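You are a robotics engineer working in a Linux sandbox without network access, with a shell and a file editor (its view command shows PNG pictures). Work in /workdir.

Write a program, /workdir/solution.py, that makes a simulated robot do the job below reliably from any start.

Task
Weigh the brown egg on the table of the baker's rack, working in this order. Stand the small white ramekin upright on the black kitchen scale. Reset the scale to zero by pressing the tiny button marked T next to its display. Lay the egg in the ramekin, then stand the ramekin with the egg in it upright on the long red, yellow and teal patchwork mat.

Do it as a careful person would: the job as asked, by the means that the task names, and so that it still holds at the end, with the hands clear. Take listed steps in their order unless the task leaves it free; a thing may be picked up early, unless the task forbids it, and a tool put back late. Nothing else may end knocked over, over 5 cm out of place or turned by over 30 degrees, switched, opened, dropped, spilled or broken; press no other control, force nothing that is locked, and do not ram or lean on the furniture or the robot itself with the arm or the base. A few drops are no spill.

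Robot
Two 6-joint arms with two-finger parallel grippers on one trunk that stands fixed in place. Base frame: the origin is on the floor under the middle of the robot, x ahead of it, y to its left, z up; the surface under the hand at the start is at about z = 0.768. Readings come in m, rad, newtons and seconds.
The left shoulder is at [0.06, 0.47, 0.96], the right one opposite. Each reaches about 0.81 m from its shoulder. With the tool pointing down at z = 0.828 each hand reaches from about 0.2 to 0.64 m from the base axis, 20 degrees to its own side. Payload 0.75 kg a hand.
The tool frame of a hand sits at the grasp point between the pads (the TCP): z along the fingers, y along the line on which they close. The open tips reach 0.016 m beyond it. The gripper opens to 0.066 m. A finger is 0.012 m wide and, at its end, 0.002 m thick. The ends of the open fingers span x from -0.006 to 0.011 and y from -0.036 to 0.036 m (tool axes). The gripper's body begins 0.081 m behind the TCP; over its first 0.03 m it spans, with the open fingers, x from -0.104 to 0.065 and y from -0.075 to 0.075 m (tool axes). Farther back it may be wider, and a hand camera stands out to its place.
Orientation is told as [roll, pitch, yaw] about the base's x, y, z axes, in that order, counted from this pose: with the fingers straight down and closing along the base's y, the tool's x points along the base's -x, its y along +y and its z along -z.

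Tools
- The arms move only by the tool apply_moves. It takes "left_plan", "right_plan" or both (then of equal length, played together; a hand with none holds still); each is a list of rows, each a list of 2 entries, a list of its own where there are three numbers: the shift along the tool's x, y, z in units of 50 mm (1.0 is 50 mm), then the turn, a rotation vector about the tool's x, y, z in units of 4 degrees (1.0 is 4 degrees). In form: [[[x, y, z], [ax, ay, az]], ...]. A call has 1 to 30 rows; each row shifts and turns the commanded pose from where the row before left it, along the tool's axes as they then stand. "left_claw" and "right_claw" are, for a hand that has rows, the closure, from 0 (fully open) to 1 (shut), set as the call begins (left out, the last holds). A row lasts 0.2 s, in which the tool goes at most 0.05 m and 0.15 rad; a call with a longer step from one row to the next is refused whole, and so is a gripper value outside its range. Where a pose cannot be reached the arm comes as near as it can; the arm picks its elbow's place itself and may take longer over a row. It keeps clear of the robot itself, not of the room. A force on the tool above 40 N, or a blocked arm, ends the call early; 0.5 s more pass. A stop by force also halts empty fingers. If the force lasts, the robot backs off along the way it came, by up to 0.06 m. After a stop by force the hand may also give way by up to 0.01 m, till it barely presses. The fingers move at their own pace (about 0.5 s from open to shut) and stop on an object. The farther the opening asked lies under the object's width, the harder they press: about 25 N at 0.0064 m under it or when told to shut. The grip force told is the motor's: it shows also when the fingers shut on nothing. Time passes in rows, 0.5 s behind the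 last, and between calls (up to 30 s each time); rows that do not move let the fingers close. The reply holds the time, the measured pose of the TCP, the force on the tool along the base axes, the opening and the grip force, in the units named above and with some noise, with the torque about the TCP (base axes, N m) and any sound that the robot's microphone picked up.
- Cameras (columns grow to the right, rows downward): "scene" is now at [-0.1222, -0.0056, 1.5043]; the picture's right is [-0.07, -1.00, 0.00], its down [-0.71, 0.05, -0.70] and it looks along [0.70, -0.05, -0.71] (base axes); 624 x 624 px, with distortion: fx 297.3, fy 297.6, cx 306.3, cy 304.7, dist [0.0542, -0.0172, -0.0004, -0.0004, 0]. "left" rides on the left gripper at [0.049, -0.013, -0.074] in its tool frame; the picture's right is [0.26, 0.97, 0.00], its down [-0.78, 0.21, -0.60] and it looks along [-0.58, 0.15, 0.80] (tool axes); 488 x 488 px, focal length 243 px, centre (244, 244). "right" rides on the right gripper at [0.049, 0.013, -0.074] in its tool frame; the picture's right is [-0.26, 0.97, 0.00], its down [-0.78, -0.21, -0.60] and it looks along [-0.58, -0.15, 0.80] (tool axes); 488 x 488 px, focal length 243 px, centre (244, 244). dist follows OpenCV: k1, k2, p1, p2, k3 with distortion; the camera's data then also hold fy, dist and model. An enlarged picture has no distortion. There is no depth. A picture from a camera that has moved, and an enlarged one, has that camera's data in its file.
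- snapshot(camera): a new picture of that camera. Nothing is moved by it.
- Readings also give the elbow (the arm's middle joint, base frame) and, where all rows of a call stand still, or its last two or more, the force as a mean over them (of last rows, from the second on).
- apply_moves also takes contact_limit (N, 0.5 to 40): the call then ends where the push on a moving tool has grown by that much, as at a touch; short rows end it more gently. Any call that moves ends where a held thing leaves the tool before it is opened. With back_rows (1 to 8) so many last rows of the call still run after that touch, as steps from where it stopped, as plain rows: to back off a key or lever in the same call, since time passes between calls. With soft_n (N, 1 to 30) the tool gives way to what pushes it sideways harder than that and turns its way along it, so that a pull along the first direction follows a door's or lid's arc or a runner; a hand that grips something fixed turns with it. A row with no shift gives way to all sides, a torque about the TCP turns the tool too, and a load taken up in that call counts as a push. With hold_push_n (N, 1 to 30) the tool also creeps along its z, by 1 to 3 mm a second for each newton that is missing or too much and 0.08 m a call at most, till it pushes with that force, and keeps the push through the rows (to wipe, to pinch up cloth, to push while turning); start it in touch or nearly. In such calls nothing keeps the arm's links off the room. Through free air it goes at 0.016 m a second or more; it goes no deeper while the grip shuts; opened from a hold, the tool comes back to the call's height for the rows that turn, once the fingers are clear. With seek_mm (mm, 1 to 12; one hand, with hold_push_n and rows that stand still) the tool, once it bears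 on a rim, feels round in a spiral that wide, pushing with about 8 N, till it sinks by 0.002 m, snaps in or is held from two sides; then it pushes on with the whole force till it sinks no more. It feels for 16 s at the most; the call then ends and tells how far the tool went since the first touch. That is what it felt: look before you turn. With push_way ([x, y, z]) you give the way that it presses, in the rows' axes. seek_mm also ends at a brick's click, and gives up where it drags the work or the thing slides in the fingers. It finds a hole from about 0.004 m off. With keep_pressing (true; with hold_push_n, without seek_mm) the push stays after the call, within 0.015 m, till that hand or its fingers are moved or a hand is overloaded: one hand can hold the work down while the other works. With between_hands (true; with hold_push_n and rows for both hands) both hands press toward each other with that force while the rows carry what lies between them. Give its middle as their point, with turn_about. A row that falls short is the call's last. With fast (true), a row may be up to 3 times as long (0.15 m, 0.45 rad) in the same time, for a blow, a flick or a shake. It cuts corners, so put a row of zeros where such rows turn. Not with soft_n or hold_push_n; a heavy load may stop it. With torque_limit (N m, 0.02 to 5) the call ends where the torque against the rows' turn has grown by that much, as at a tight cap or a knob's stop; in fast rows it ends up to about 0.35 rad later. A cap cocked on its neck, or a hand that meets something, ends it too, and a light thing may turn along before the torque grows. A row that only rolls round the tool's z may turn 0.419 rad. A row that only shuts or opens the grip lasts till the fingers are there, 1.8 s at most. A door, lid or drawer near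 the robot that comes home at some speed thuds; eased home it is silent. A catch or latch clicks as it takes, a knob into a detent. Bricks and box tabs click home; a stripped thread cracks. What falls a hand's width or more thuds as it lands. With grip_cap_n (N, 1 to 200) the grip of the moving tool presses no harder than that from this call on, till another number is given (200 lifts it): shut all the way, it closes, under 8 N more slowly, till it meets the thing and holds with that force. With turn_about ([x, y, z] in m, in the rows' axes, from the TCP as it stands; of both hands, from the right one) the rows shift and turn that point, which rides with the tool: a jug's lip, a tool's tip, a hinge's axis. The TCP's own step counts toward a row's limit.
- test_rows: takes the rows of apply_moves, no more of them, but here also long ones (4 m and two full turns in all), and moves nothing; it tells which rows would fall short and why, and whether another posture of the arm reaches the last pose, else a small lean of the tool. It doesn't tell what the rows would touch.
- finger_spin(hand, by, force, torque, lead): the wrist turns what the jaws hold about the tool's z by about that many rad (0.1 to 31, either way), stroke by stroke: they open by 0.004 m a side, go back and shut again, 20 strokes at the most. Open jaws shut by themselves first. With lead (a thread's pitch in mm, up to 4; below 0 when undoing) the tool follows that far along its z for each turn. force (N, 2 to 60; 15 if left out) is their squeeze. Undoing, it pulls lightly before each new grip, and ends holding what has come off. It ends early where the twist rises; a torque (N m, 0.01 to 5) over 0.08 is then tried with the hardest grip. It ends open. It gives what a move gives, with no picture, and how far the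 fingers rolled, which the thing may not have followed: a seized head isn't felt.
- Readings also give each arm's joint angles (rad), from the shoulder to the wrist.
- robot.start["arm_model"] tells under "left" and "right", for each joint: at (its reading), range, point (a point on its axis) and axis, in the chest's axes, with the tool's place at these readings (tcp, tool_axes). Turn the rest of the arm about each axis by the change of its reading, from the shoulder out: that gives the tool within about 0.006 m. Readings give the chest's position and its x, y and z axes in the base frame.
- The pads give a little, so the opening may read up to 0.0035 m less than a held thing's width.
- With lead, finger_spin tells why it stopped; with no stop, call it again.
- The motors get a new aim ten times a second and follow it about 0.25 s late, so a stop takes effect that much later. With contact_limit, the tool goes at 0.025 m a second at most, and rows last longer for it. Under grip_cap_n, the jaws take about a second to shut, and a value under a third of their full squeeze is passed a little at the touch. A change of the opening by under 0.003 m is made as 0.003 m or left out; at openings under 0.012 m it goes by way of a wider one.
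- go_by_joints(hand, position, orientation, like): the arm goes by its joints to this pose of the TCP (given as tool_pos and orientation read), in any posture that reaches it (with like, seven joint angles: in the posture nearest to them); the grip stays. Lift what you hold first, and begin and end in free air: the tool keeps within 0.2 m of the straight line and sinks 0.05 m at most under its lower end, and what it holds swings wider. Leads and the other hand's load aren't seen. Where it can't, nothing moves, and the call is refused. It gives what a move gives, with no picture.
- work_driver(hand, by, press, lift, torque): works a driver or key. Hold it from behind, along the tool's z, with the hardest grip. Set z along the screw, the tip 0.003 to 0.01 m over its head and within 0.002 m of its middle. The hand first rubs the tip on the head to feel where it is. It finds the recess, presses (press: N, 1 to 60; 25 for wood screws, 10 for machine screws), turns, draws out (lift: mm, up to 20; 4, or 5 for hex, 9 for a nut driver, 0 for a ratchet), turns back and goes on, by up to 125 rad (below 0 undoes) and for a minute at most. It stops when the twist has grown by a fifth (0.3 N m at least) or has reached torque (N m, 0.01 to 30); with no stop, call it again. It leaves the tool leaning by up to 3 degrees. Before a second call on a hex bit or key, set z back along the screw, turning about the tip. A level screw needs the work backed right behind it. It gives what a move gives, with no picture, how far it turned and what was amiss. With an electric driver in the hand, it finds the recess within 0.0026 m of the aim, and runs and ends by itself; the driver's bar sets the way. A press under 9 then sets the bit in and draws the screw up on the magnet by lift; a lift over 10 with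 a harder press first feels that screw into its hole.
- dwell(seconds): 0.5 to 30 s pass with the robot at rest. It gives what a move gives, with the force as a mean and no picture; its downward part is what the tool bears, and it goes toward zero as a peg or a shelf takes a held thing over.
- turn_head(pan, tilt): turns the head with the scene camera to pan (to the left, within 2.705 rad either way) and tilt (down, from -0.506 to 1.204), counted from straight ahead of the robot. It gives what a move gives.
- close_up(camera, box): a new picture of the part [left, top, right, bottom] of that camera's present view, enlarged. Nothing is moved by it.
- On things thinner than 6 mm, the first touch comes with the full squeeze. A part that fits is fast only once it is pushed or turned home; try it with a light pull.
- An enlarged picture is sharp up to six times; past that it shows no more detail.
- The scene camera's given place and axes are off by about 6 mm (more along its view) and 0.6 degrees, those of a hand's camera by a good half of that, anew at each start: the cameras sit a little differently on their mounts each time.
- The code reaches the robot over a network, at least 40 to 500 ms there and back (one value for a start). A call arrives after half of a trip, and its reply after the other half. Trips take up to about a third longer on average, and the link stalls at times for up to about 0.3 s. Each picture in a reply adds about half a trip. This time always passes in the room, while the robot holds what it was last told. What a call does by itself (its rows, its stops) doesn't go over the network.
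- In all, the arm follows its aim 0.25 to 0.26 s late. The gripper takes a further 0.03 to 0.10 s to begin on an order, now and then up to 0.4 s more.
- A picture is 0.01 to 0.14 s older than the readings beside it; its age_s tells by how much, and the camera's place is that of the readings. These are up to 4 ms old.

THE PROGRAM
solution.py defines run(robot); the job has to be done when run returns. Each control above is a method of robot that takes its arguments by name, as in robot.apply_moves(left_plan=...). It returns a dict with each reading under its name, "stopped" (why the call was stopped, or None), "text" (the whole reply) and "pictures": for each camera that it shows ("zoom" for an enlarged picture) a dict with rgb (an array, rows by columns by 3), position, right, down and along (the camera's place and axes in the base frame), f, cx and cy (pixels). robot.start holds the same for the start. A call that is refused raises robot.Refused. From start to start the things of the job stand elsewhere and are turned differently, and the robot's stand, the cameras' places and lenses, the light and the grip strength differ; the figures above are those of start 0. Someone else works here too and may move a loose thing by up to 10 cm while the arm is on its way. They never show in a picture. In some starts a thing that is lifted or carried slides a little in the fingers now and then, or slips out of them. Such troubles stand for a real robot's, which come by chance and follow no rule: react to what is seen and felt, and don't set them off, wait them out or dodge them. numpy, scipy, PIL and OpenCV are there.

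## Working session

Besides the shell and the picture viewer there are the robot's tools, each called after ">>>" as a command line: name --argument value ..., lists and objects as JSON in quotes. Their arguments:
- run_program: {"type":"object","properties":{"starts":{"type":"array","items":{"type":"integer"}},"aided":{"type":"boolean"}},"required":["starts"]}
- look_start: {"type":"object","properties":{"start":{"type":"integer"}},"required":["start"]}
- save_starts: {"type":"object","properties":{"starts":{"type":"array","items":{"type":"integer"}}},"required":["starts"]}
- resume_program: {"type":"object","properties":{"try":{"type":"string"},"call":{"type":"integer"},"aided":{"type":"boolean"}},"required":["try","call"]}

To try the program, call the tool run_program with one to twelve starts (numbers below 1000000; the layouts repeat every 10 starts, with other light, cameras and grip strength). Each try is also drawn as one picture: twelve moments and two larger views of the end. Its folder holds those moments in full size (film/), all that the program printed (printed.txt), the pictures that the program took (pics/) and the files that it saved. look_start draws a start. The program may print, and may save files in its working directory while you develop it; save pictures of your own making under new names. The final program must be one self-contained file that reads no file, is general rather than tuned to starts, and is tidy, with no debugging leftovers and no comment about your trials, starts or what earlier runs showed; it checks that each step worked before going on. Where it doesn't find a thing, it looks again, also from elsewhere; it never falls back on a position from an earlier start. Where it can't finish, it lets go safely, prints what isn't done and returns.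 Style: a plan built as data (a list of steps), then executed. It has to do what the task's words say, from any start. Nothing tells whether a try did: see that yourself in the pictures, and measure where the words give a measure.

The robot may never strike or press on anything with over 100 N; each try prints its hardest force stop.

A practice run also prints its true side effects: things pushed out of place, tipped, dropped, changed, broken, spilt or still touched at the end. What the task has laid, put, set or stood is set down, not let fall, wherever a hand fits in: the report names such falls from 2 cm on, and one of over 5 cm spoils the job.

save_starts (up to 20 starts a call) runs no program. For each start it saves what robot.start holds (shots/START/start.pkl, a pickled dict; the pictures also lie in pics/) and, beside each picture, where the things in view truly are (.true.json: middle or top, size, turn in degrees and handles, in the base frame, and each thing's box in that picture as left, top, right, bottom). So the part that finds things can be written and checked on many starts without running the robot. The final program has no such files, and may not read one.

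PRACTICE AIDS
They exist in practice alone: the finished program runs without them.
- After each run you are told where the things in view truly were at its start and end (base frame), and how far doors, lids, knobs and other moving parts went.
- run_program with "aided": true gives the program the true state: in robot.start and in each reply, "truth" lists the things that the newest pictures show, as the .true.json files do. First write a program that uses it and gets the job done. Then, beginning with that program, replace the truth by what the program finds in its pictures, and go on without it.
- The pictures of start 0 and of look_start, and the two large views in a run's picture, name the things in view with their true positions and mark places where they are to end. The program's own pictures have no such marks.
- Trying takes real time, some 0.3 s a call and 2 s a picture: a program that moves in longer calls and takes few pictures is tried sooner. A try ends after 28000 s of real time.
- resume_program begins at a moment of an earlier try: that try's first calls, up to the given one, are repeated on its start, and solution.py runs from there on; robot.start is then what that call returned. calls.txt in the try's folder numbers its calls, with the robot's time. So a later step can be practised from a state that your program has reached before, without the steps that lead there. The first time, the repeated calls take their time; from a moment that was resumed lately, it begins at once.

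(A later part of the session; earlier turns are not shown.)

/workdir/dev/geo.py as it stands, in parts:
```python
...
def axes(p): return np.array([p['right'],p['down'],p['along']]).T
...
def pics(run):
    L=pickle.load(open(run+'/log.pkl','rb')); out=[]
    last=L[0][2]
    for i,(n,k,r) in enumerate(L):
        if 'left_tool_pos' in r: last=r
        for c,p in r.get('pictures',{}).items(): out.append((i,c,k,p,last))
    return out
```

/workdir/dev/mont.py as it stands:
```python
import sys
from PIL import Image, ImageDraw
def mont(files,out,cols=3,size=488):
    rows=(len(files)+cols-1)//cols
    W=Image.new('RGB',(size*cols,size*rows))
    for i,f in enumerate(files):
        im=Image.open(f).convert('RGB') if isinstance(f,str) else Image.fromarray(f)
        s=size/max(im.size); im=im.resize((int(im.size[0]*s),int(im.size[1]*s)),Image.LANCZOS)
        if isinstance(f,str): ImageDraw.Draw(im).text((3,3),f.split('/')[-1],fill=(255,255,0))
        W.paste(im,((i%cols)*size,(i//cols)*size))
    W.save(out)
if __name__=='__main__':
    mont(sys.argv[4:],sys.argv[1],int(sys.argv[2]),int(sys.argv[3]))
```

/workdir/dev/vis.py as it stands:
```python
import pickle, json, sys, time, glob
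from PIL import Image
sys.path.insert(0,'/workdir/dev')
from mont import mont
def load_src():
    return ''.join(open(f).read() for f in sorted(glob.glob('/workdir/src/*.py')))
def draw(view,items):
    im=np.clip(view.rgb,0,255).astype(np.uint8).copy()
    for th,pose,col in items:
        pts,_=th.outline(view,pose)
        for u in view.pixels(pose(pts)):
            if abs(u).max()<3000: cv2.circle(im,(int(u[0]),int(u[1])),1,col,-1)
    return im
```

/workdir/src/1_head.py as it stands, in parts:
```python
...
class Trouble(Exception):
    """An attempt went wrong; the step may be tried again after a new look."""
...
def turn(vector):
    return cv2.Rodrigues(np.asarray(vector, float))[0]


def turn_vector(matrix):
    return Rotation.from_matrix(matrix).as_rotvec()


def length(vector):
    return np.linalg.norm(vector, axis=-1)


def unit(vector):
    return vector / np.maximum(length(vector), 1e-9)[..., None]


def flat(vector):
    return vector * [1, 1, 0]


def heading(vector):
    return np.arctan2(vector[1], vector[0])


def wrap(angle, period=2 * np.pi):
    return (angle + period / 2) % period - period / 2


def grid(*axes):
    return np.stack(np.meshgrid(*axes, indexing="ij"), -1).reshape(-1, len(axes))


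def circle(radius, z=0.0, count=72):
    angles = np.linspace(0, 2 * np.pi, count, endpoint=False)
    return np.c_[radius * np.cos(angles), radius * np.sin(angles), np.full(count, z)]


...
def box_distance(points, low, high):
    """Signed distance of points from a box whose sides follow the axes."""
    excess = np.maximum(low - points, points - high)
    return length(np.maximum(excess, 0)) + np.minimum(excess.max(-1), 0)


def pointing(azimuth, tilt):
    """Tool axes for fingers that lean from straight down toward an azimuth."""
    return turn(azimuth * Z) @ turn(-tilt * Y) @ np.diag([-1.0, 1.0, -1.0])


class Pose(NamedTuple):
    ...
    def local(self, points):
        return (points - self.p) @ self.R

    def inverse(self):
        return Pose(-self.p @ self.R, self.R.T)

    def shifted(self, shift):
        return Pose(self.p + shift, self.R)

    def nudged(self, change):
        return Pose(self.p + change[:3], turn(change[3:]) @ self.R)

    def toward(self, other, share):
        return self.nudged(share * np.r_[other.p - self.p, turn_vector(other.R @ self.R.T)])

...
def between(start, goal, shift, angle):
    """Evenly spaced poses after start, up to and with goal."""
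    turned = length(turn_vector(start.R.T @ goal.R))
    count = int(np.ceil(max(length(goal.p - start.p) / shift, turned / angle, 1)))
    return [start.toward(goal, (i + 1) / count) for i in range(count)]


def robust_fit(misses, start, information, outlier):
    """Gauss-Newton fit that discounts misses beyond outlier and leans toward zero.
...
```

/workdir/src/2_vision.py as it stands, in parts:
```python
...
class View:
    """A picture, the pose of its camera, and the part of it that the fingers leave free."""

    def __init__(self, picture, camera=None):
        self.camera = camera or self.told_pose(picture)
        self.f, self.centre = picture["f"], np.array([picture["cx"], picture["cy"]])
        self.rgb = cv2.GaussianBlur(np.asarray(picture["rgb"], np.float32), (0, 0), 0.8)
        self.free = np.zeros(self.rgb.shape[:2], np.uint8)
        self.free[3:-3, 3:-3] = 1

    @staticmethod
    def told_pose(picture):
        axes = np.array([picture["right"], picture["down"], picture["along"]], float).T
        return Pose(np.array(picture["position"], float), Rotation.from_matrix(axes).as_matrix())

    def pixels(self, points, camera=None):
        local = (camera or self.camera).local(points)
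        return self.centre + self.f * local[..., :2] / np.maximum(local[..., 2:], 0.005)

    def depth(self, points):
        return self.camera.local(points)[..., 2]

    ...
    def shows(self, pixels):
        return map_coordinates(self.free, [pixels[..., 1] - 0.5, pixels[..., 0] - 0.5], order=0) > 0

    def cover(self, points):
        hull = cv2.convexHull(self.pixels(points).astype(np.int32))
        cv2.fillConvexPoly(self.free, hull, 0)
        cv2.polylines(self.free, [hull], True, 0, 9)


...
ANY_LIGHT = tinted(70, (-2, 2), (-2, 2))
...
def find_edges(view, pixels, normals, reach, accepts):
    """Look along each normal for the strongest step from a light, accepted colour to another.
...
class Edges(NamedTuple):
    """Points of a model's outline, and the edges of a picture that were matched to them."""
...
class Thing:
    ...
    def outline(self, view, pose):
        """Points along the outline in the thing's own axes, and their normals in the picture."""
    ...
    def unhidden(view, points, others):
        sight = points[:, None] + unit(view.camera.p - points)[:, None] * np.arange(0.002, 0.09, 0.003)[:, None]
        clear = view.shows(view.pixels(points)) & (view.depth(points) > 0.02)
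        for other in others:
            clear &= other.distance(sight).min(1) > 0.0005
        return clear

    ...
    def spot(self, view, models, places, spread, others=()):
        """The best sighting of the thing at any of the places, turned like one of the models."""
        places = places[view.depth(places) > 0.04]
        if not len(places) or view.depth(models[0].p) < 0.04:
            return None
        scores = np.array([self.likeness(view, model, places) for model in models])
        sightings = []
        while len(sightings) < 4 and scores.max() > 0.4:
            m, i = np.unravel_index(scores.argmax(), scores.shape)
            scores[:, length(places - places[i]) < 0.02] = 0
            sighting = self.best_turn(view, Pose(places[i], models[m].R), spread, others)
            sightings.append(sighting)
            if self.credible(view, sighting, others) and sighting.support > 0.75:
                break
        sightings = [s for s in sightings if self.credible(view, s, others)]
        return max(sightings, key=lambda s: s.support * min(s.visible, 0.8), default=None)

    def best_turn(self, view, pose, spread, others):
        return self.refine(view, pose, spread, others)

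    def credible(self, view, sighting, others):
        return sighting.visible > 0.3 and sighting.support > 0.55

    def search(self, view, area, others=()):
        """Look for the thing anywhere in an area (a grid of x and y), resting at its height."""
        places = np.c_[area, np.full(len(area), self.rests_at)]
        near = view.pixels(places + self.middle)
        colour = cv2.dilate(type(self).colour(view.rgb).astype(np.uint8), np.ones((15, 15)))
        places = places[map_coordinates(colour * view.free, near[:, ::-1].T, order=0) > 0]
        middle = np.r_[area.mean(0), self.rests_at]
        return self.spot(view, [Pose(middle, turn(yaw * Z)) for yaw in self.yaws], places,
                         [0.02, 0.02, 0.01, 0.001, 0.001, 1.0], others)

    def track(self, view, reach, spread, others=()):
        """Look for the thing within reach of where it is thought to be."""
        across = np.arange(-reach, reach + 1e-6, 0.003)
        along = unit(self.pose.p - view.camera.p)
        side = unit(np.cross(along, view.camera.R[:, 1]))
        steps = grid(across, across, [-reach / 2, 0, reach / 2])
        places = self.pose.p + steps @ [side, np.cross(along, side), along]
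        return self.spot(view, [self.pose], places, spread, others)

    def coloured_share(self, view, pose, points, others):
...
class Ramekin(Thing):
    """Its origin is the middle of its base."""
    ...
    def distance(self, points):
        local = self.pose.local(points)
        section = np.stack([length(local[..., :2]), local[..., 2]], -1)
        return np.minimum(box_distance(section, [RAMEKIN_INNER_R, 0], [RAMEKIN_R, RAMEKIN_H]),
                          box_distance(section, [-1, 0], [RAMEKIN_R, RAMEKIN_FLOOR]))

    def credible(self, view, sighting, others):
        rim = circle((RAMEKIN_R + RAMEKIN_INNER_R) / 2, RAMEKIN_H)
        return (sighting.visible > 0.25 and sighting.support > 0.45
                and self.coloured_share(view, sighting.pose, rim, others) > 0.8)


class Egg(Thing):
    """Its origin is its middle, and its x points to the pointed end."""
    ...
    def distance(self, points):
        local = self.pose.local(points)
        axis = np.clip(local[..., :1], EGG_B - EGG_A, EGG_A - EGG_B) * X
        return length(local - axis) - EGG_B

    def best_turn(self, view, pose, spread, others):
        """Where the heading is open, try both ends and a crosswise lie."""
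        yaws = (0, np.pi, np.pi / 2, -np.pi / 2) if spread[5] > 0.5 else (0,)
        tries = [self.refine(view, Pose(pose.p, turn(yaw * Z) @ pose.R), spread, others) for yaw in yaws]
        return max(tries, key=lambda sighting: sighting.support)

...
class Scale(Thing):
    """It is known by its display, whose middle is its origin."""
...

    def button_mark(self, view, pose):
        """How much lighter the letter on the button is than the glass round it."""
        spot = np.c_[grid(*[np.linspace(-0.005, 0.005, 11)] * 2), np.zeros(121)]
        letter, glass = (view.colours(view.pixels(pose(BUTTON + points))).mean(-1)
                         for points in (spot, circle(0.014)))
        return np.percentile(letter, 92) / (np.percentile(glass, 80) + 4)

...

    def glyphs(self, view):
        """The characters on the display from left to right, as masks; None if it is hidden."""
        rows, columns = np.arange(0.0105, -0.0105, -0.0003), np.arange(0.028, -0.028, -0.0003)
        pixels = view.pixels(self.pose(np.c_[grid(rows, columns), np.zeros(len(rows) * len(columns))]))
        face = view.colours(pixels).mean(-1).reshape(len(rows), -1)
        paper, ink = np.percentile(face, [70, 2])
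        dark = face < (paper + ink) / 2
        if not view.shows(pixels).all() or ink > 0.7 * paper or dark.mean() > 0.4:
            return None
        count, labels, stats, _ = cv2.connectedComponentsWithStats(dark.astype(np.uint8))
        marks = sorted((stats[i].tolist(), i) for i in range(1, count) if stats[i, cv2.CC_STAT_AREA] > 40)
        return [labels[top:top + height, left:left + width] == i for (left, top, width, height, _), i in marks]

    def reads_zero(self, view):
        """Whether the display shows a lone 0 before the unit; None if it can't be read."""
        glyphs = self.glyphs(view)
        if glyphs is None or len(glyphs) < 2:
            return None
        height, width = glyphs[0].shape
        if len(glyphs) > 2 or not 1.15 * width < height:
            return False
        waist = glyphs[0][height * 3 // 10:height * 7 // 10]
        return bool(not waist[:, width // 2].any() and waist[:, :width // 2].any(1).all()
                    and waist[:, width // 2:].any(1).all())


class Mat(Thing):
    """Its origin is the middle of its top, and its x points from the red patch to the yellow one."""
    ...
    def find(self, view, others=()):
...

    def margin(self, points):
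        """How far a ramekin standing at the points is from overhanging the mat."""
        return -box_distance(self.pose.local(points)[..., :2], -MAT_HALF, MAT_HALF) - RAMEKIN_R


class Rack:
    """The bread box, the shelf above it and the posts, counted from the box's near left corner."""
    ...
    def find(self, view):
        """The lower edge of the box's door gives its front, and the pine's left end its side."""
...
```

```bash
cd /workdir && cat > src/3_arm.py <<'E'


# ---------------------------------------------------------------------------- moving

def finger(opening, side):
    """Points on the outside of one finger, in the tool's axes."""
    return np.array([[x, side * (opening / 2 + y), TIP[2] - back]
                     for back in (0, 0.006, 0.012, 0.02, 0.035, 0.05)
                     for x in (-0.003 - 0.336 * back, 0.007 + 0.206 * back)
                     for y in (0, 0.0014 + 0.43 * back)])


def knuckle(opening, side):
    return grid([-0.02, 0.036], side * (opening / 2 + np.array([0.002, 0.025])), [-0.04, -0.06])


GRIPPER_BODY = np.vstack([grid([-0.03, 0.03], np.linspace(-0.075, 0.075, 5), [-0.081, -0.11]),
                          grid([0.065], [-0.028, 0.002], [-0.074, -0.095]),
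                          grid([-0.104, -0.06], [-0.022, 0.022], [-0.09, -0.14]),
                          grid([-0.04, 0.04], [-0.04, 0.04], [-0.16, -0.24])])


def gripper(opening):
    parts = [part(opening, side) for part in (finger, knuckle) for side in (-1, 1)]
    return np.vstack(parts + [GRIPPER_BODY])


class Arm:
    """An arm whose soft joints trail their command and read a little wrong.

    A joint sticks until its command is ahead by some play, so the commands lead the path.
    error holds the offsets of the six joints and a shift, from the read pose to the true one.
    """

    def __init__(self, robot, side):
        self.robot, self.side, self.reply = robot, side, robot.start
        model = robot.start["arm_model"][side]
        points = np.array(model["point"] + [model["tcp"]]) + robot.start["chest position"]
        self.shoulder = points[1]
        self.upper, self.fore, self.hand = length(points[[3, 5, 7]] - points[[1, 3, 5]])
        self.error = np.zeros(9)
        self.lags = np.array([[-3, -10, -12, -4, -4, -4], [3, 30, 6, 4, 7, 4]]) / 1000
        self.command = self.reading = self.read(robot.start)

    def read(self, reply):
        angles = Rotation.from_euler("xyz", reply[self.side + "_orientation"])
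        return Pose(np.array(reply[self.side + "_tool_pos"]), angles.as_matrix() @ pointing(0, 0))

    def place(self, joints):
        waist, shoulder, elbow = joints[:3]
        upper = turn(waist * Z) @ turn(shoulder * Y)
        fore = upper @ turn(elbow * Y)
        hand = fore @ turn(joints[3] * Z) @ turn(joints[4] * Y) @ turn(joints[5] * Z)
        links = self.upper * upper + self.fore * fore + self.hand * hand
        return Pose(self.shoulder + links[:, 2], hand)

    def joints(self, pose):
        wrist = pose.p - self.hand * pose.R[:, 2] - self.shoulder
        cosine = (wrist @ wrist - self.upper ** 2 - self.fore ** 2) / (2 * self.upper * self.fore)
        elbow = np.arccos(np.clip(cosine, -1, 1))
        shoulder = (np.arctan2(length(wrist[:2]), wrist[2])
                    - np.arctan2(self.fore * np.sin(elbow), self.upper + self.fore * np.cos(elbow)))
        hand = (turn(heading(wrist) * Z) @ turn((shoulder + elbow) * Y)).T @ pose.R
        return np.array([heading(wrist), shoulder, elbow, heading(hand[:, 2]),
                         np.arccos(np.clip(hand[2, 2], -1, 1)), np.arctan2(hand[2, 1], -hand[2, 0])])

    def true_pose(self, error):
        return self.place(self.joints(self.reading) + error[:6]).shifted(error[6:])

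    def joints_for(self, pose):
        """What the joints will read when the tool truly stands at the pose."""
        return self.joints(pose.shifted(-self.error[6:])) - self.error[:6]

    @property
    def pose(self):
        return self.true_pose(self.error)

    @property
    def opening(self):
        return self.reply[self.side + "_gripper_width"]

    def strain(self, pose):
        """A cost that soars as the elbow or the wrist straightens or a joint nears its end."""
        _, shoulder, elbow, roll, pitch, spin = self.joints_for(pose)
        shares = [0.65 / max(elbow, 0.01), 0.33 / max(pitch, 0.01), pitch / 2.0, roll / 1.9, spin / 2.3,
                  shoulder / 1.5]
        return np.sum(np.power(shares, 6))

    def send(self, commands, opening=None, **options):
        """Run the commanded poses as rows. A call that ends early raises Trouble."""
        rows = []
        for command in commands:
            for pose in between(self.command, command, 0.048, 0.145):
                step = self.command.inverse() @ pose
                rows.append([(step.p / 0.05).tolist(), (turn_vector(step.R) / (4 * DEG)).tolist()])
                self.command = pose
        if opening is not None:
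            options[self.side + "_claw"] = float(np.clip(1 - opening / OPEN, 0, 1))
        for first in range(0, len(rows), 30):
            self.reply = self.robot.apply_moves(**{self.side + "_plan": rows[first:first + 30]}, **options)
            self.reading = self.read(self.reply)
            reason = self.reply["stopped"] or next((key for key in self.reply if "out of reach" in key), None)
            if reason:
                self.command = self.place(self.joints(self.reading) - self.lags.mean(0))
                raise Trouble(f"the {self.side} arm stopped: {reason}")

    def follow(self, path, opening=None, learn=True):
        """Go along a path of true poses, and come to rest with the joints amid their play."""
        joints = self.joints(self.reading)
        lag = joints - self.joints(self.command)
        commands = []
        for pose in path:
            step = self.joints_for(pose) - joints
            joints = joints + step
            lag = np.clip(lag - 12 * step, *self.lags)
            commands.append(self.place(joints - lag))
        self.send(commands + commands[-1:] * 2 + [self.place(joints - self.lags.mean(0))], opening)
        if learn:
            miss = np.clip(self.joints(self.reading) - joints, -0.012, 0.012)
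            at_end = self.lags == lag
            self.lags += miss * (0.7 * at_end + 0.3 * at_end[::-1])

    def go(self, goal, step=0.02, opening=None, learn=True):
        self.follow(between(self.pose, goal, step, 5 * step), opening, learn)

    def settle(self, goal, tolerance, step=0.02, opening=None):
        """Go to the goal, and mend what is left over."""
        self.go(goal, step, opening)
        for _ in range(4):
            if length(self.pose.p - goal.p) < tolerance:
                return
            self.go(goal, 0.004)
        if length(self.pose.p - goal.p) > tolerance + 0.004:
            raise Trouble("the hand doesn't get to its place")

    def grip(self, opening, force=200):
        """Move the fingers alone, and return the opening that they come to."""
        self.send([self.command], opening, grip_cap_n=force)
        return self.opening
E
cat > dev/log.py <<'E'


# ---- development only
import pickle, time
class Logged:
    def __init__(s, robot):
        s._r = robot; s.start = robot.start; s.Refused = robot.Refused; s.log = [('start', None, robot.start)]
    def __getattr__(s, name):
        def call(**k):
            r = getattr(s._r, name)(**k); s.log.append((name, k, r)); return r
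        return call
    def save(s):
        pickle.dump(s.log, open('log.pkl', 'wb'))
class Replay:
    class Refused(Exception): pass
    class End(BaseException): pass
    def __init__(s, run):
        s.log = pickle.load(open(run + '/log.pkl', 'rb')); s.start = s.log[0][2]; s.i = 0
    def __getattr__(s, name):
        def call(**k):
            s.i += 1
            if s.i >= len(s.log) or s.log[s.i][0] != name: raise Replay.End(f'{s.i} {name}')
            return s.log[s.i][2]
        return call
E
python3 - <<'E'
exec(open('/workdir/dev/vis.py').read()); exec(load_src())
np.set_printoptions(suppress=True,linewidth=200,precision=3)
L=pickle.load(open('/workdir/runs/003_start6/log.pkl','rb'))
class R: start=L[0][2]
a=Arm(R,'left')
for n,k,r in L[::12]:
    if 'left_tool_pos' in r:
        p=a.read(r); q=a.joints(p); print(q, r['left_joint angles'], (a.place(q).p-p.p)*1000, turn_vector(a.place(q).R@p.R.T), round(a.strain(p),2))
E
```

```text
[-0.899  0.46   1.142 -0.     1.554 -0.897] [0.901, 0.264, 0.0, 1.339, 0.0, 1.553, 0.897] [-0.  0.  0.] [ 0.  0. -0.] 0.26
[-0.556  0.105  1.807 -0.097  1.643 -0.196] [0.557, -0.089, 0.0, 2.002, 0.096, 1.644, 0.195] [0. 0. 0.] [0. 0. 0.] 0.31
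[-0.72   0.554  1.828  1.566  0.139 -1.722] [0.721, 0.36, 0.0, 2.025, -1.555, 0.14, 1.712] [0. 0. 0.] [ 0. -0.  0.] 180.94
[-0.963  0.849  1.08   0.003  0.978 -0.003] [0.965, 0.653, 0.0, 1.278, -0.003, 0.979, 0.003] [0. 0. 0.] [0. 0. 0.] 0.1
[-0.963  0.887  1.045  0.003  0.947 -0.004] [0.963, 0.689, 0.0, 1.241, -0.003, 0.946, 0.003] [-0.  0.  0.] [-0. -0.  0.] 0.11
[-0.946  0.889  1.095 -0.002  0.924  0.017] [0.946, 0.693, 0.0, 1.292, 0.003, 0.923, -0.019] [0. 0. 0.] [0. 0. 0.] 0.1
[-0.692  1.3    0.483  0.006  0.563  0.003] [0.693, 1.105, 0.0, 0.677, -0.003, 0.565, -0.005] [ 0. -0.  0.] [-0. -0. -0.] 6.42
```

```bash
cd /workdir && python3 - <<'E'
import re
s=open('src/3_arm.py').read()
s=s.replace('''        self.command = self.reading = self.read(robot.start)
''','''        self.command = self.reading = self.read(robot.start)
        self.shoulder_end = self.joints(self.reading)[1] + model["range"][1][1] - model["at"][1]
''')
s=s.replace('''        shares = [0.65 / max(elbow, 0.01), 0.33 / max(pitch, 0.01), pitch / 2.0, roll / 1.9, spin / 2.3,
                  shoulder / 1.5]
        return np.sum(np.power(shares, 6))
''','''        room = np.maximum([self.shoulder_end - shoulder, elbow, pitch], 0.005)
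        return (np.sum((np.array([0.04, 0.75, 0.4]) / room) ** [2, 4, 4])
                + (pitch / 1.9) ** 8 + (roll / 1.9) ** 8 + (spin / 2.3) ** 8)
''')
open('src/3_arm.py','w').write(s)

s=open('src/2_vision.py').read()
s=s.replace('''[0.02, 0.02, 0.01, 0.001, 0.001, 1.0], others)''','''[0.02, 0.02, 0.0005, 0.001, 0.001, 1.0], others)''')
s=s.replace('''        """Look for the thing within reach of where it is thought to be."""
''','''        """Look for the thing within reach of where it is thought to be."""
        if view.depth(self.pose.p) < 0.04:
            return None
        sighting = self.best_turn(view, self.pose, spread, others)
        if self.credible(view, sighting, others) and sighting.support > 0.8:
            return sighting
''')
s=s.replace('''        return self.spot(view, [self.pose], places, spread, others)
''','''        sightings = [sighting, self.spot(view, [self.pose], places, spread, others)]
        return self.surest([s for s in sightings if s and self.credible(view, s, others)])
''')
s=s.replace('''        sightings = [s for s in sightings if self.credible(view, s, others)]
        return max(sightings, key=lambda s: s.support * min(s.visible, 0.8), default=None)
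''','''        return self.surest([s for s in sightings if self.credible(view, s, others)])

    @staticmethod
    def surest(sightings):
        return max(sightings, key=lambda s: s.support * min(s.visible, 0.8), default=None)
''')
open('src/2_vision.py','w').write(s)
E
cat > src/4_scene.py <<'E'


# ---------------------------------------------------------------------------- keeping track

def spread(shift, height, tilt, yaw):
    return np.array([shift, shift, height, tilt, tilt, yaw])


JOINT_SPREAD = np.array([0.5, 0.5, 0.5, 2.0, 2.0, 2.0]) * DEG
HAND_SPREAD = np.r_[JOINT_SPREAD, 0.015, 0.012, 0.004]
TABLE_AREA = grid(np.arange(0.2, 0.9, 0.004), np.arange(-0.55, 0.55, 0.004))


def finger_edges(opening):
    """Points along the edges of both fingertips, and the way that each edge runs."""
    points, ways = [], []
    for side in (-1, 1):
        front, back = (np.array([x, side * opening / 2, TIP[2]]) for x in (0.007, -0.0029))
        for start, way in [(front, back - front), (back, 0.02 * np.array([-0.336, side * 0.087, -1])),
                           (front + side * 0.0014 * Y, 0.02 * np.array([0.206, side * 0.429, -1]))]:
            points += [start + share * way for share in np.linspace(0.15, 0.85, 12)]
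            ways += [unit(way)] * 12
    return np.array(points), np.array(ways)


class Scene:
    """Where the things are. One Kalman filter joins their poses and the hand's error."""

    def __init__(self, robot, arm):
        self.robot, self.arm = robot, arm
        self.scale, self.ramekin, self.egg = self.things = [Scale(), Ramekin(), Egg()]
        self.mat, self.rack = Mat(), Rack()
        self.grips = {}
        self.head = None
        self.told_mount = self.mount = (arm.reading.inverse()
                                        @ View.told_pose(robot.start["pictures"][arm.side]))
        self.doubt = np.diag(np.r_[HAND_SPREAD, np.ones(18)] ** 2)
        self.looked_from = arm.joints(arm.reading)

    def slot(self, thing):
        first = 9 + 6 * self.things.index(thing)
        return slice(first, first + 6)

    def others(self, thing):
        return [other for other in (self.ramekin, self.egg) if other is not thing and other.pose]

    def believe(self, thing, pose, doubt):
        """Take a new pose for a thing, and forget what was known of it."""
        thing.pose, slot = pose, self.slot(thing)
        self.doubt[slot] = self.doubt[:, slot] = 0
        self.doubt[slot, slot] = np.diag(doubt ** 2)

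    def carry_along(self):
        for thing, grip in self.grips.items():
            thing.pose = self.arm.pose @ grip

    # What stands on what.

    def floors(self, thing):
        """The heights at which a thing may rest, highest first, each with a test of the place."""
        floors = [(TABLE_Z, lambda point: True)]
        if thing is not self.scale:
            if self.mat.pose:
                floors.append((self.mat.rests_at, lambda point: self.mat.margin(point) > -RAMEKIN_R))
            if self.scale.pose:
                floors.append((self.scale.rests_at, lambda point: self.scale.margin(point) > 0))
        if thing is self.egg and self.ramekin.pose:
            floors.append((self.ramekin.pose.p[2] + RAMEKIN_FLOOR,
                           lambda point: length(flat(point - self.ramekin.pose.p)) < 0.02))
        return [(height + thing.rests_at - TABLE_Z, test) for height, test in floors[::-1]]

    def rested(self, thing, pose, eye):
        """The level pose on the line of sight from the eye at which the thing rests on something."""
        for height, test in self.floors(thing):
            point = eye + (pose.p - eye) * (height - eye[2]) / (pose.p[2] - eye[2])
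            if test(point):
                return Pose(point, turn(pose.yaw * Z))

    @property
    def egg_in_ramekin(self):
        return bool(self.egg.pose and self.ramekin.pose
                    and length(flat(self.egg.pose.p - self.ramekin.pose.p)) < 0.018)

    # The head camera.

    def aim_head(self, pan):
        self.robot.turn_head(pan=pan, tilt=0.85)
        self.head = View(self.robot.snapshot(camera="scene")["pictures"]["scene"])

    def head_view(self, point, zoom):
        size = np.array(self.head.free.shape[::-1])
        half = size.min() / zoom / 2
        centre = np.clip(self.head.pixels(point), half, size - half)
        box = np.r_[centre - half, centre + half].round().astype(int).tolist()
        return View(self.robot.close_up(camera="scene", box=box)["pictures"]["zoom"])

    def survey_furniture(self):
        view = self.head_view(np.array([0.52, 0, TABLE_Z]), 1.8)
        for thing in (self.mat, self.rack):
            sighting = thing.find(view)
            thing.pose = sighting.pose if sighting else thing.pose

    def survey(self):
        """Find the scale, the ramekin and the egg anew. What isn't seen has no pose afterwards."""
        before = {thing: thing.pose for thing in self.things}
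        for thing in self.things:
            thing.pose = None
        for y in (0.12, -0.25, 0.4):
            view = self.head_view(np.array([0.5, y, TABLE_Z]), 3.1)
            for thing in self.things:
                sighting = None if thing.pose else self.search(thing, view)
                if sighting:
                    pose = self.rested(thing, sighting.pose, view.camera.p)
                    if before[thing] and length(pose.p - before[thing].p) < 0.01 and thing is self.scale:
                        thing.pose = before[thing]
                    else:
                        self.believe(thing, pose, self.resting_doubt(thing, 0.005))
            if all(thing.pose for thing in self.things):
                return

    def resting_doubt(self, thing, shift):
        if thing is self.egg:
            return spread(shift, 0.002 if self.egg_in_ramekin else 0.0005, 0.05, 0.6)
        return spread(shift, 0.0005, 0.003, 0.05)

    def search(self, thing, view):
        others = self.others(thing)
        if thing is self.egg and self.ramekin.pose:
            nest = Pose(self.ramekin.pose.p + (RAMEKIN_FLOOR + EGG_B) * Z)
            sighting = thing.best_turn(view, nest, spread(0.004, 0.002, 0.05, 1.0), others)
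            if thing.credible(view, sighting, others):
                return sighting
        area = TABLE_AREA
        if self.rack.pose:
            area = area[self.rack.distance(np.c_[area, np.full(len(area), TABLE_Z + 0.02)]) > 0]
        return thing.search(view, area, others)

    def display_reads_zero(self):
        """True or False, or None if the display can't be read."""
        view = self.head_view(self.scale.pose.p, 6)
        sighting = self.scale.track(view, 0.02, spread(0.02, 0.001, 0.001, 0.1))
        return sighting and self.scale.reads_zero(view, sighting.pose)

    # The hand camera.

    def hand_picture(self, box=None):
        side = self.arm.side
        picture = (self.robot.close_up(camera=side, box=box)["pictures"]["zoom"] if box
                   else self.robot.snapshot(camera=side)["pictures"][side])
        self.arm.reading = View.told_pose(picture) @ self.told_mount.inverse()
        return picture

    def calibrate(self):
        """Fit the camera's place on the gripper to the open fingertips, dark against a light ground."""
        view = View(self.hand_picture([110, 70, 370, 330]), self.told_mount)
        points, ways = finger_edges(OPEN)
        middles = np.repeat([finger(OPEN, side).mean(0) for side in (-1, 1)], len(points) // 2, 0)
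        change = np.zeros(6)
        for reach in (36, 24, 14, 8, 4, 3):
            camera = self.told_mount.nudged(change)
            pixels = view.pixels(points, camera)
            normals = unit(view.pixels(points + 0.001 * ways, camera) - pixels)[:, ::-1] * [1, -1]
            normals *= np.sign(np.sum(normals * (view.pixels(middles, camera) - pixels), 1))[:, None]
            pixels, found = find_edges(view, pixels, normals, reach, ANY_LIGHT)
            edges = Edges(points[found], pixels[found], normals[found])

            def misses(values):
                return edges.misses(view, Pose(np.zeros(3)), self.told_mount.nudged(values))

            change, _ = robust_fit(misses, change, np.diag(9 / spread(0.004, 0.004, 0.007, 0.007) ** 2), reach / 3)
        if np.sum(abs(misses(change)) < 1.5) < 0.6 * len(points):
            return False
        self.mount = self.told_mount.nudged(change)
        return True

    def look(self, reach=0.035):
        """Take a picture with the hand camera, learn from it, and return the things that it shows."""
        picture = self.hand_picture()
        joints = self.arm.joints(self.arm.reading)
        drift = min(0.03 + 0.4 * length(joints - self.looked_from), 0.5) * np.r_[JOINT_SPREAD, [0.003] * 3]
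        self.doubt[:9, :9] += np.diag(drift ** 2)
        self.looked_from = joints
        view = View(picture)
        for side, part in product((-1, 1), (finger, knuckle)):
            view.camera = self.mount
            view.cover(part(self.arm.opening, side))
        seen = []
        for thing in sorted(self.things, key=lambda thing: thing not in self.grips):
            self.carry_along()
            view.camera = self.arm.pose @ self.mount
            if thing.pose and (self.check_grip if thing in self.grips else self.locate)(thing, view, reach):
                seen.append(thing)
        self.carry_along()
        return seen

    def check_grip(self, thing, view, reach):
        sighting = thing.track(view, 0.012, spread(0.006, 0.006, 0.15, 0.15), self.others(thing))
        if sighting:
            self.grips[thing] = self.arm.pose.inverse() @ sighting.pose
        return sighting

    def locate(self, thing, view, reach):
        slot = self.slot(thing)
        turns = np.sqrt(np.diag(self.doubt)[slot][3:] + 0.04 ** 2)
        sighting = thing.track(view, reach, np.r_[[0.02] * 3, turns], self.others(thing))
        if not sighting:
            return None
        points, normals = thing.outline(view, sighting.pose)
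        clear = thing.unhidden(view, sighting.pose(points), self.others(thing))
        edges = Edges(points[clear], view.pixels(sighting.pose(points[clear])), normals[clear])

        def misses(values):
            camera = self.arm.true_pose(self.arm.error + values[:9]) @ self.mount
            return edges.misses(view, thing.pose.nudged(values[slot]), camera) / 3

        thing.pose = thing.pose.nudged(np.r_[np.zeros(5), wrap(sighting.pose.yaw - thing.pose.yaw)] * (turns[2] > 0.5))
        for _ in range(2):
            information = np.linalg.inv(self.doubt)
            change, known = robust_fit(misses, np.zeros(len(information)), information, 1000)
            if change @ information @ change < 25:
                self.doubt = np.linalg.inv(known)
                self.arm.error += change[:9]
                for each in self.things:
                    each.pose = each.pose and each.pose.nudged(change[self.slot(each)])
                return sighting
            thing.pose = self.rested(thing, sighting.pose, view.camera.p)
            self.believe(thing, thing.pose, self.resting_doubt(thing, 0.03))
        return None

    # Room to move.

    def crowding(self, points, berth, spared=()):
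        """A cost that soars as a cloud of points comes nearer than berth to anything."""
        ground = TABLE_Z + MAT_H * (self.mat.margin(points) > -RAMEKIN_R if self.mat.pose else 0)
        gaps = [points[..., 2] - ground, self.rack.distance(points) - 0.006]
        gaps += [thing.distance(points) for thing in self.things
                 if thing.pose and thing not in spared and thing not in self.grips]
        return sum((berth / np.maximum(gap.min(-1), 0.001)) ** 3 for gap in gaps)

    def effort(self, pose, opening, spared=()):
        return self.arm.strain(pose) + self.crowding(pose(gripper(opening)), 0.009, spared)

    def route(self, goal, berth):
        """The easiest of some paths to the goal, each rising just enough to keep a berth."""
        start = self.arm.pose
        shape = np.vstack([gripper(self.arm.opening)]
                          + [grip(thing.hull[::5]) for thing, grip in self.grips.items()])
        middle, lifts = start.toward(goal, 0.5), np.arange(0, 0.1, 0.004)
        routes = []
        for detour in np.vstack([np.zeros(3), circle(0.06, count=6), circle(0.13, count=6)]):
            via = middle.shifted(detour)
            path = [start] + between(start, via, 0.018, 0.12) + between(via, goal, 0.018, 0.12)
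            costs = np.array([self.crowding(pose(shape) + lifts[:, None, None] * Z, berth) for pose in path])
            least = lifts[(costs + 2 * lifts / berth).argmin(1)]
            apart = abs(np.subtract.outer(*[np.arange(len(path))] * 2))
            rise = (least - 0.012 * apart).max(1)
            path = [pose.shifted(height * Z) for pose, height in zip(path, rise)]
            worst = max(self.arm.strain(pose) + self.crowding(pose(shape), berth / 2) for pose in path[1:])
            routes.append((worst + 100 * rise.max() + 15 * length(detour), path))
            if routes[0][0] < 1.5 + self.arm.strain(start) + self.arm.strain(goal):
                break
        cost, path = min(routes, key=lambda route: route[0])
        if cost > 200:
            raise Trouble("there is no free way")
        return between(start, path[0], 0.01, 0.1) + path[1:-1] + between(path[-1], goal, 0.01, 0.1)
E
python3 - <<'E'
s=open('/workdir/src/2_vision.py').read()
s=s.replace('''    def button_mark(self, view, pose):''','''    def margin(self, points):
        """How far the points lie inside the scale's rim."""
        return -box_distance((self.pose.local(points) - SCALE_MIDDLE)[..., :2], -SCALE_HALF, SCALE_HALF)

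    def button_mark(self, view, pose):''')
s=s.replace('''    def glyphs(self, view):''','''    @staticmethod
    def glyphs(view, pose):''').replace("view.pixels(self.pose(np.c_[grid(rows","view.pixels(pose(np.c_[grid(rows")
s=s.replace("def reads_zero(self, view):","def reads_zero(self, view, pose):").replace("glyphs = self.glyphs(view)","glyphs = self.glyphs(view, pose)")
open('/workdir/src/2_vision.py','w').write(s)
E
cat > t.py <<'E'
exec(open('dev/vis.py').read()); exec(load_src())
from geo import pics
np.set_printoptions(suppress=True,linewidth=200,precision=2)
ims=[]
for run in ['004_start0','004_start5','004_start13','004_start27']:
    L=pickle.load(open(f'runs/{run}/log.pkl','rb'))
    P=pics('runs/'+run)
    zoom=[p for i,c,k,p,l in P if c=='zoom' and k['camera']=='left'][0]
    class R:
        start=L[0][2]
        def close_up(**k): return {'pictures':{'zoom':zoom}}
    a=Arm(R,'left'); sc=Scene(R,a); ok=sc.calibrate()
    print(run,ok,(sc.mount.p-sc.told_mount.p)*1000,turn_vector(sc.mount.R@sc.told_mount.R.T)/DEG, sc.mount.p*1000)
    for i,c,k,p,l in [x for x in P if x[1]=='left'][1:]:
        v=View(p,sc.mount)
        for side, part in product((-1, 1), (finger, knuckle)): v.cover(part(l['left_gripper_width'], side))
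        im=(255*(p['rgb']/255)**0.6).astype(np.uint8); cs,_=cv2.findContours(v.free,cv2.RETR_LIST,cv2.CHAIN_APPROX_NONE); cv2.drawContours(im,cs,-1,(0,255,0),1); ims.append(im)
mont(ims[:5]+ims[10:15],'m0.png',5,360)
E
python3 t.py
```

```text
004_start0 True [0.08 2.13 1.2 ] [ 0.11  0.03 -0.27] [ 47.91  -9.75 -73.5 ]
004_start5 True [-5.19 -0.83  3.18] [-0.03 -0.06  0.15] [ 41.98 -14.91 -71.64]
004_start13 True [ 1.56 -0.41 -1.77] [ 0.1   0.01 -0.18] [ 50.24 -14.64 -76.36]
004_start27 True [0.27 0.41 3.48] [ 0.04  0.05 -0.05] [ 48.64 -10.81 -71.28]
```

View /workdir/m0.png

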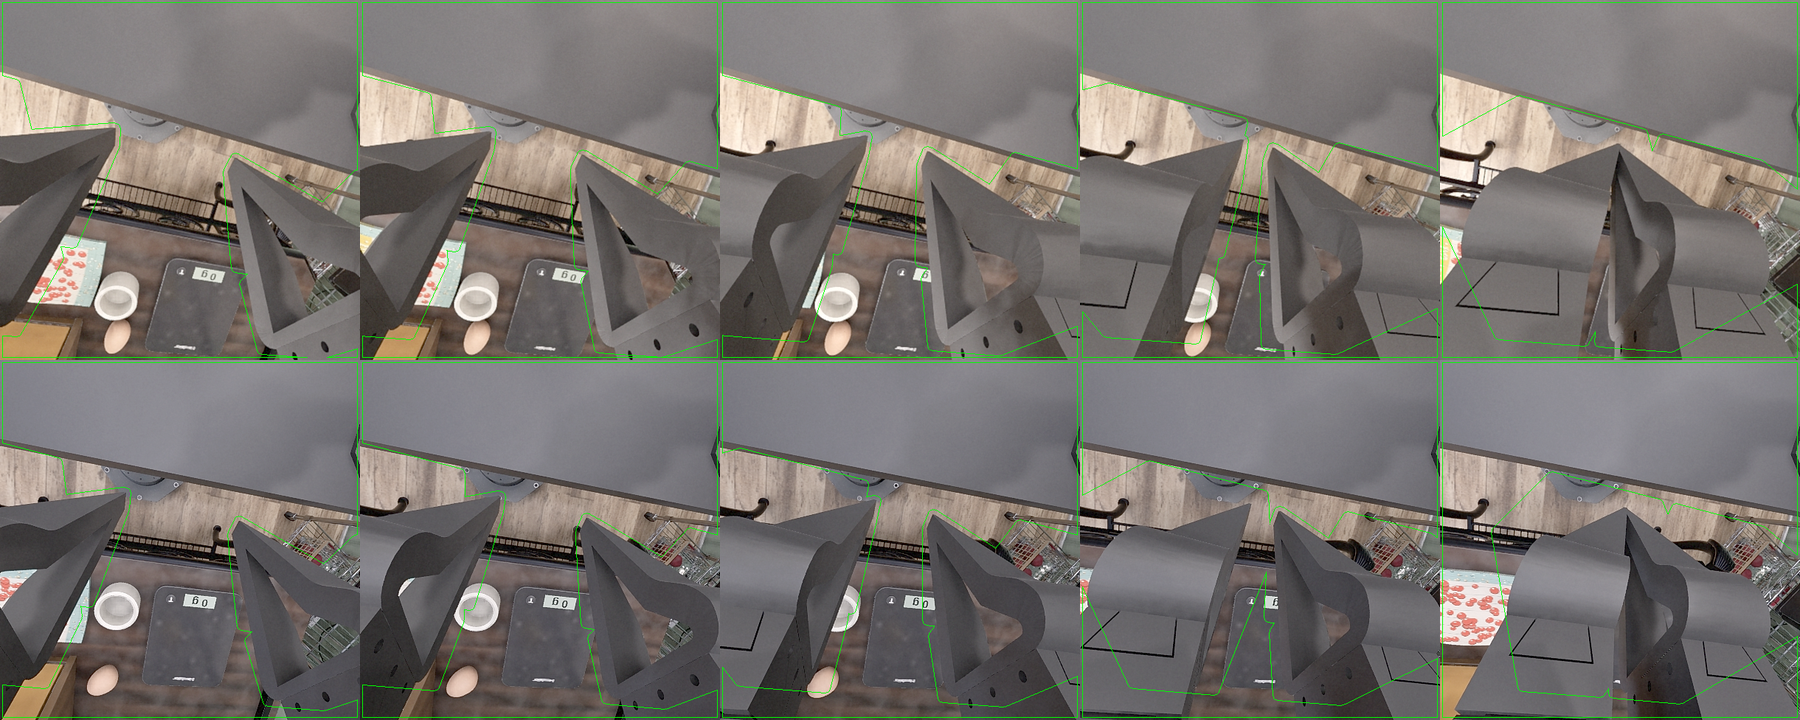

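```bash
cd /workdir && python3 - <<'E'
s=open('src/3_arm.py').read()
s=s.replace("for y in (0, 0.0014 + 0.43 * back)])","for y in (0.05 * back, 0.0014 + 0.43 * back)])")
s=s.replace("""    return grid([-0.02, 0.036], side * (opening / 2 + np.array([0.002, 0.025])), [-0.04, -0.06])
""","""    profile = [(-0.02, -0.035), (0.024, -0.037), (0.031, -0.045), (0.031, -0.06), (0.02, -0.081), (-0.03, -0.081)]
    return np.array([[x, side * (opening / 2 + y), z] for x, z in profile for y in (0.004, 0.027)])
""")
open('src/3_arm.py','w').write(s)
E
python3 t.py
```

```text
004_start0 True [0.08 2.13 1.2 ] [ 0.11  0.03 -0.27] [ 47.91  -9.75 -73.5 ]
004_start5 True [-5.19 -0.83  3.18] [-0.03 -0.06  0.15] [ 41.98 -14.91 -71.64]
004_start13 True [ 1.56 -0.41 -1.77] [ 0.1   0.01 -0.18] [ 50.24 -14.64 -76.36]
004_start27 True [0.27 0.41 3.48] [ 0.04  0.05 -0.05] [ 48.64 -10.81 -71.28]
```

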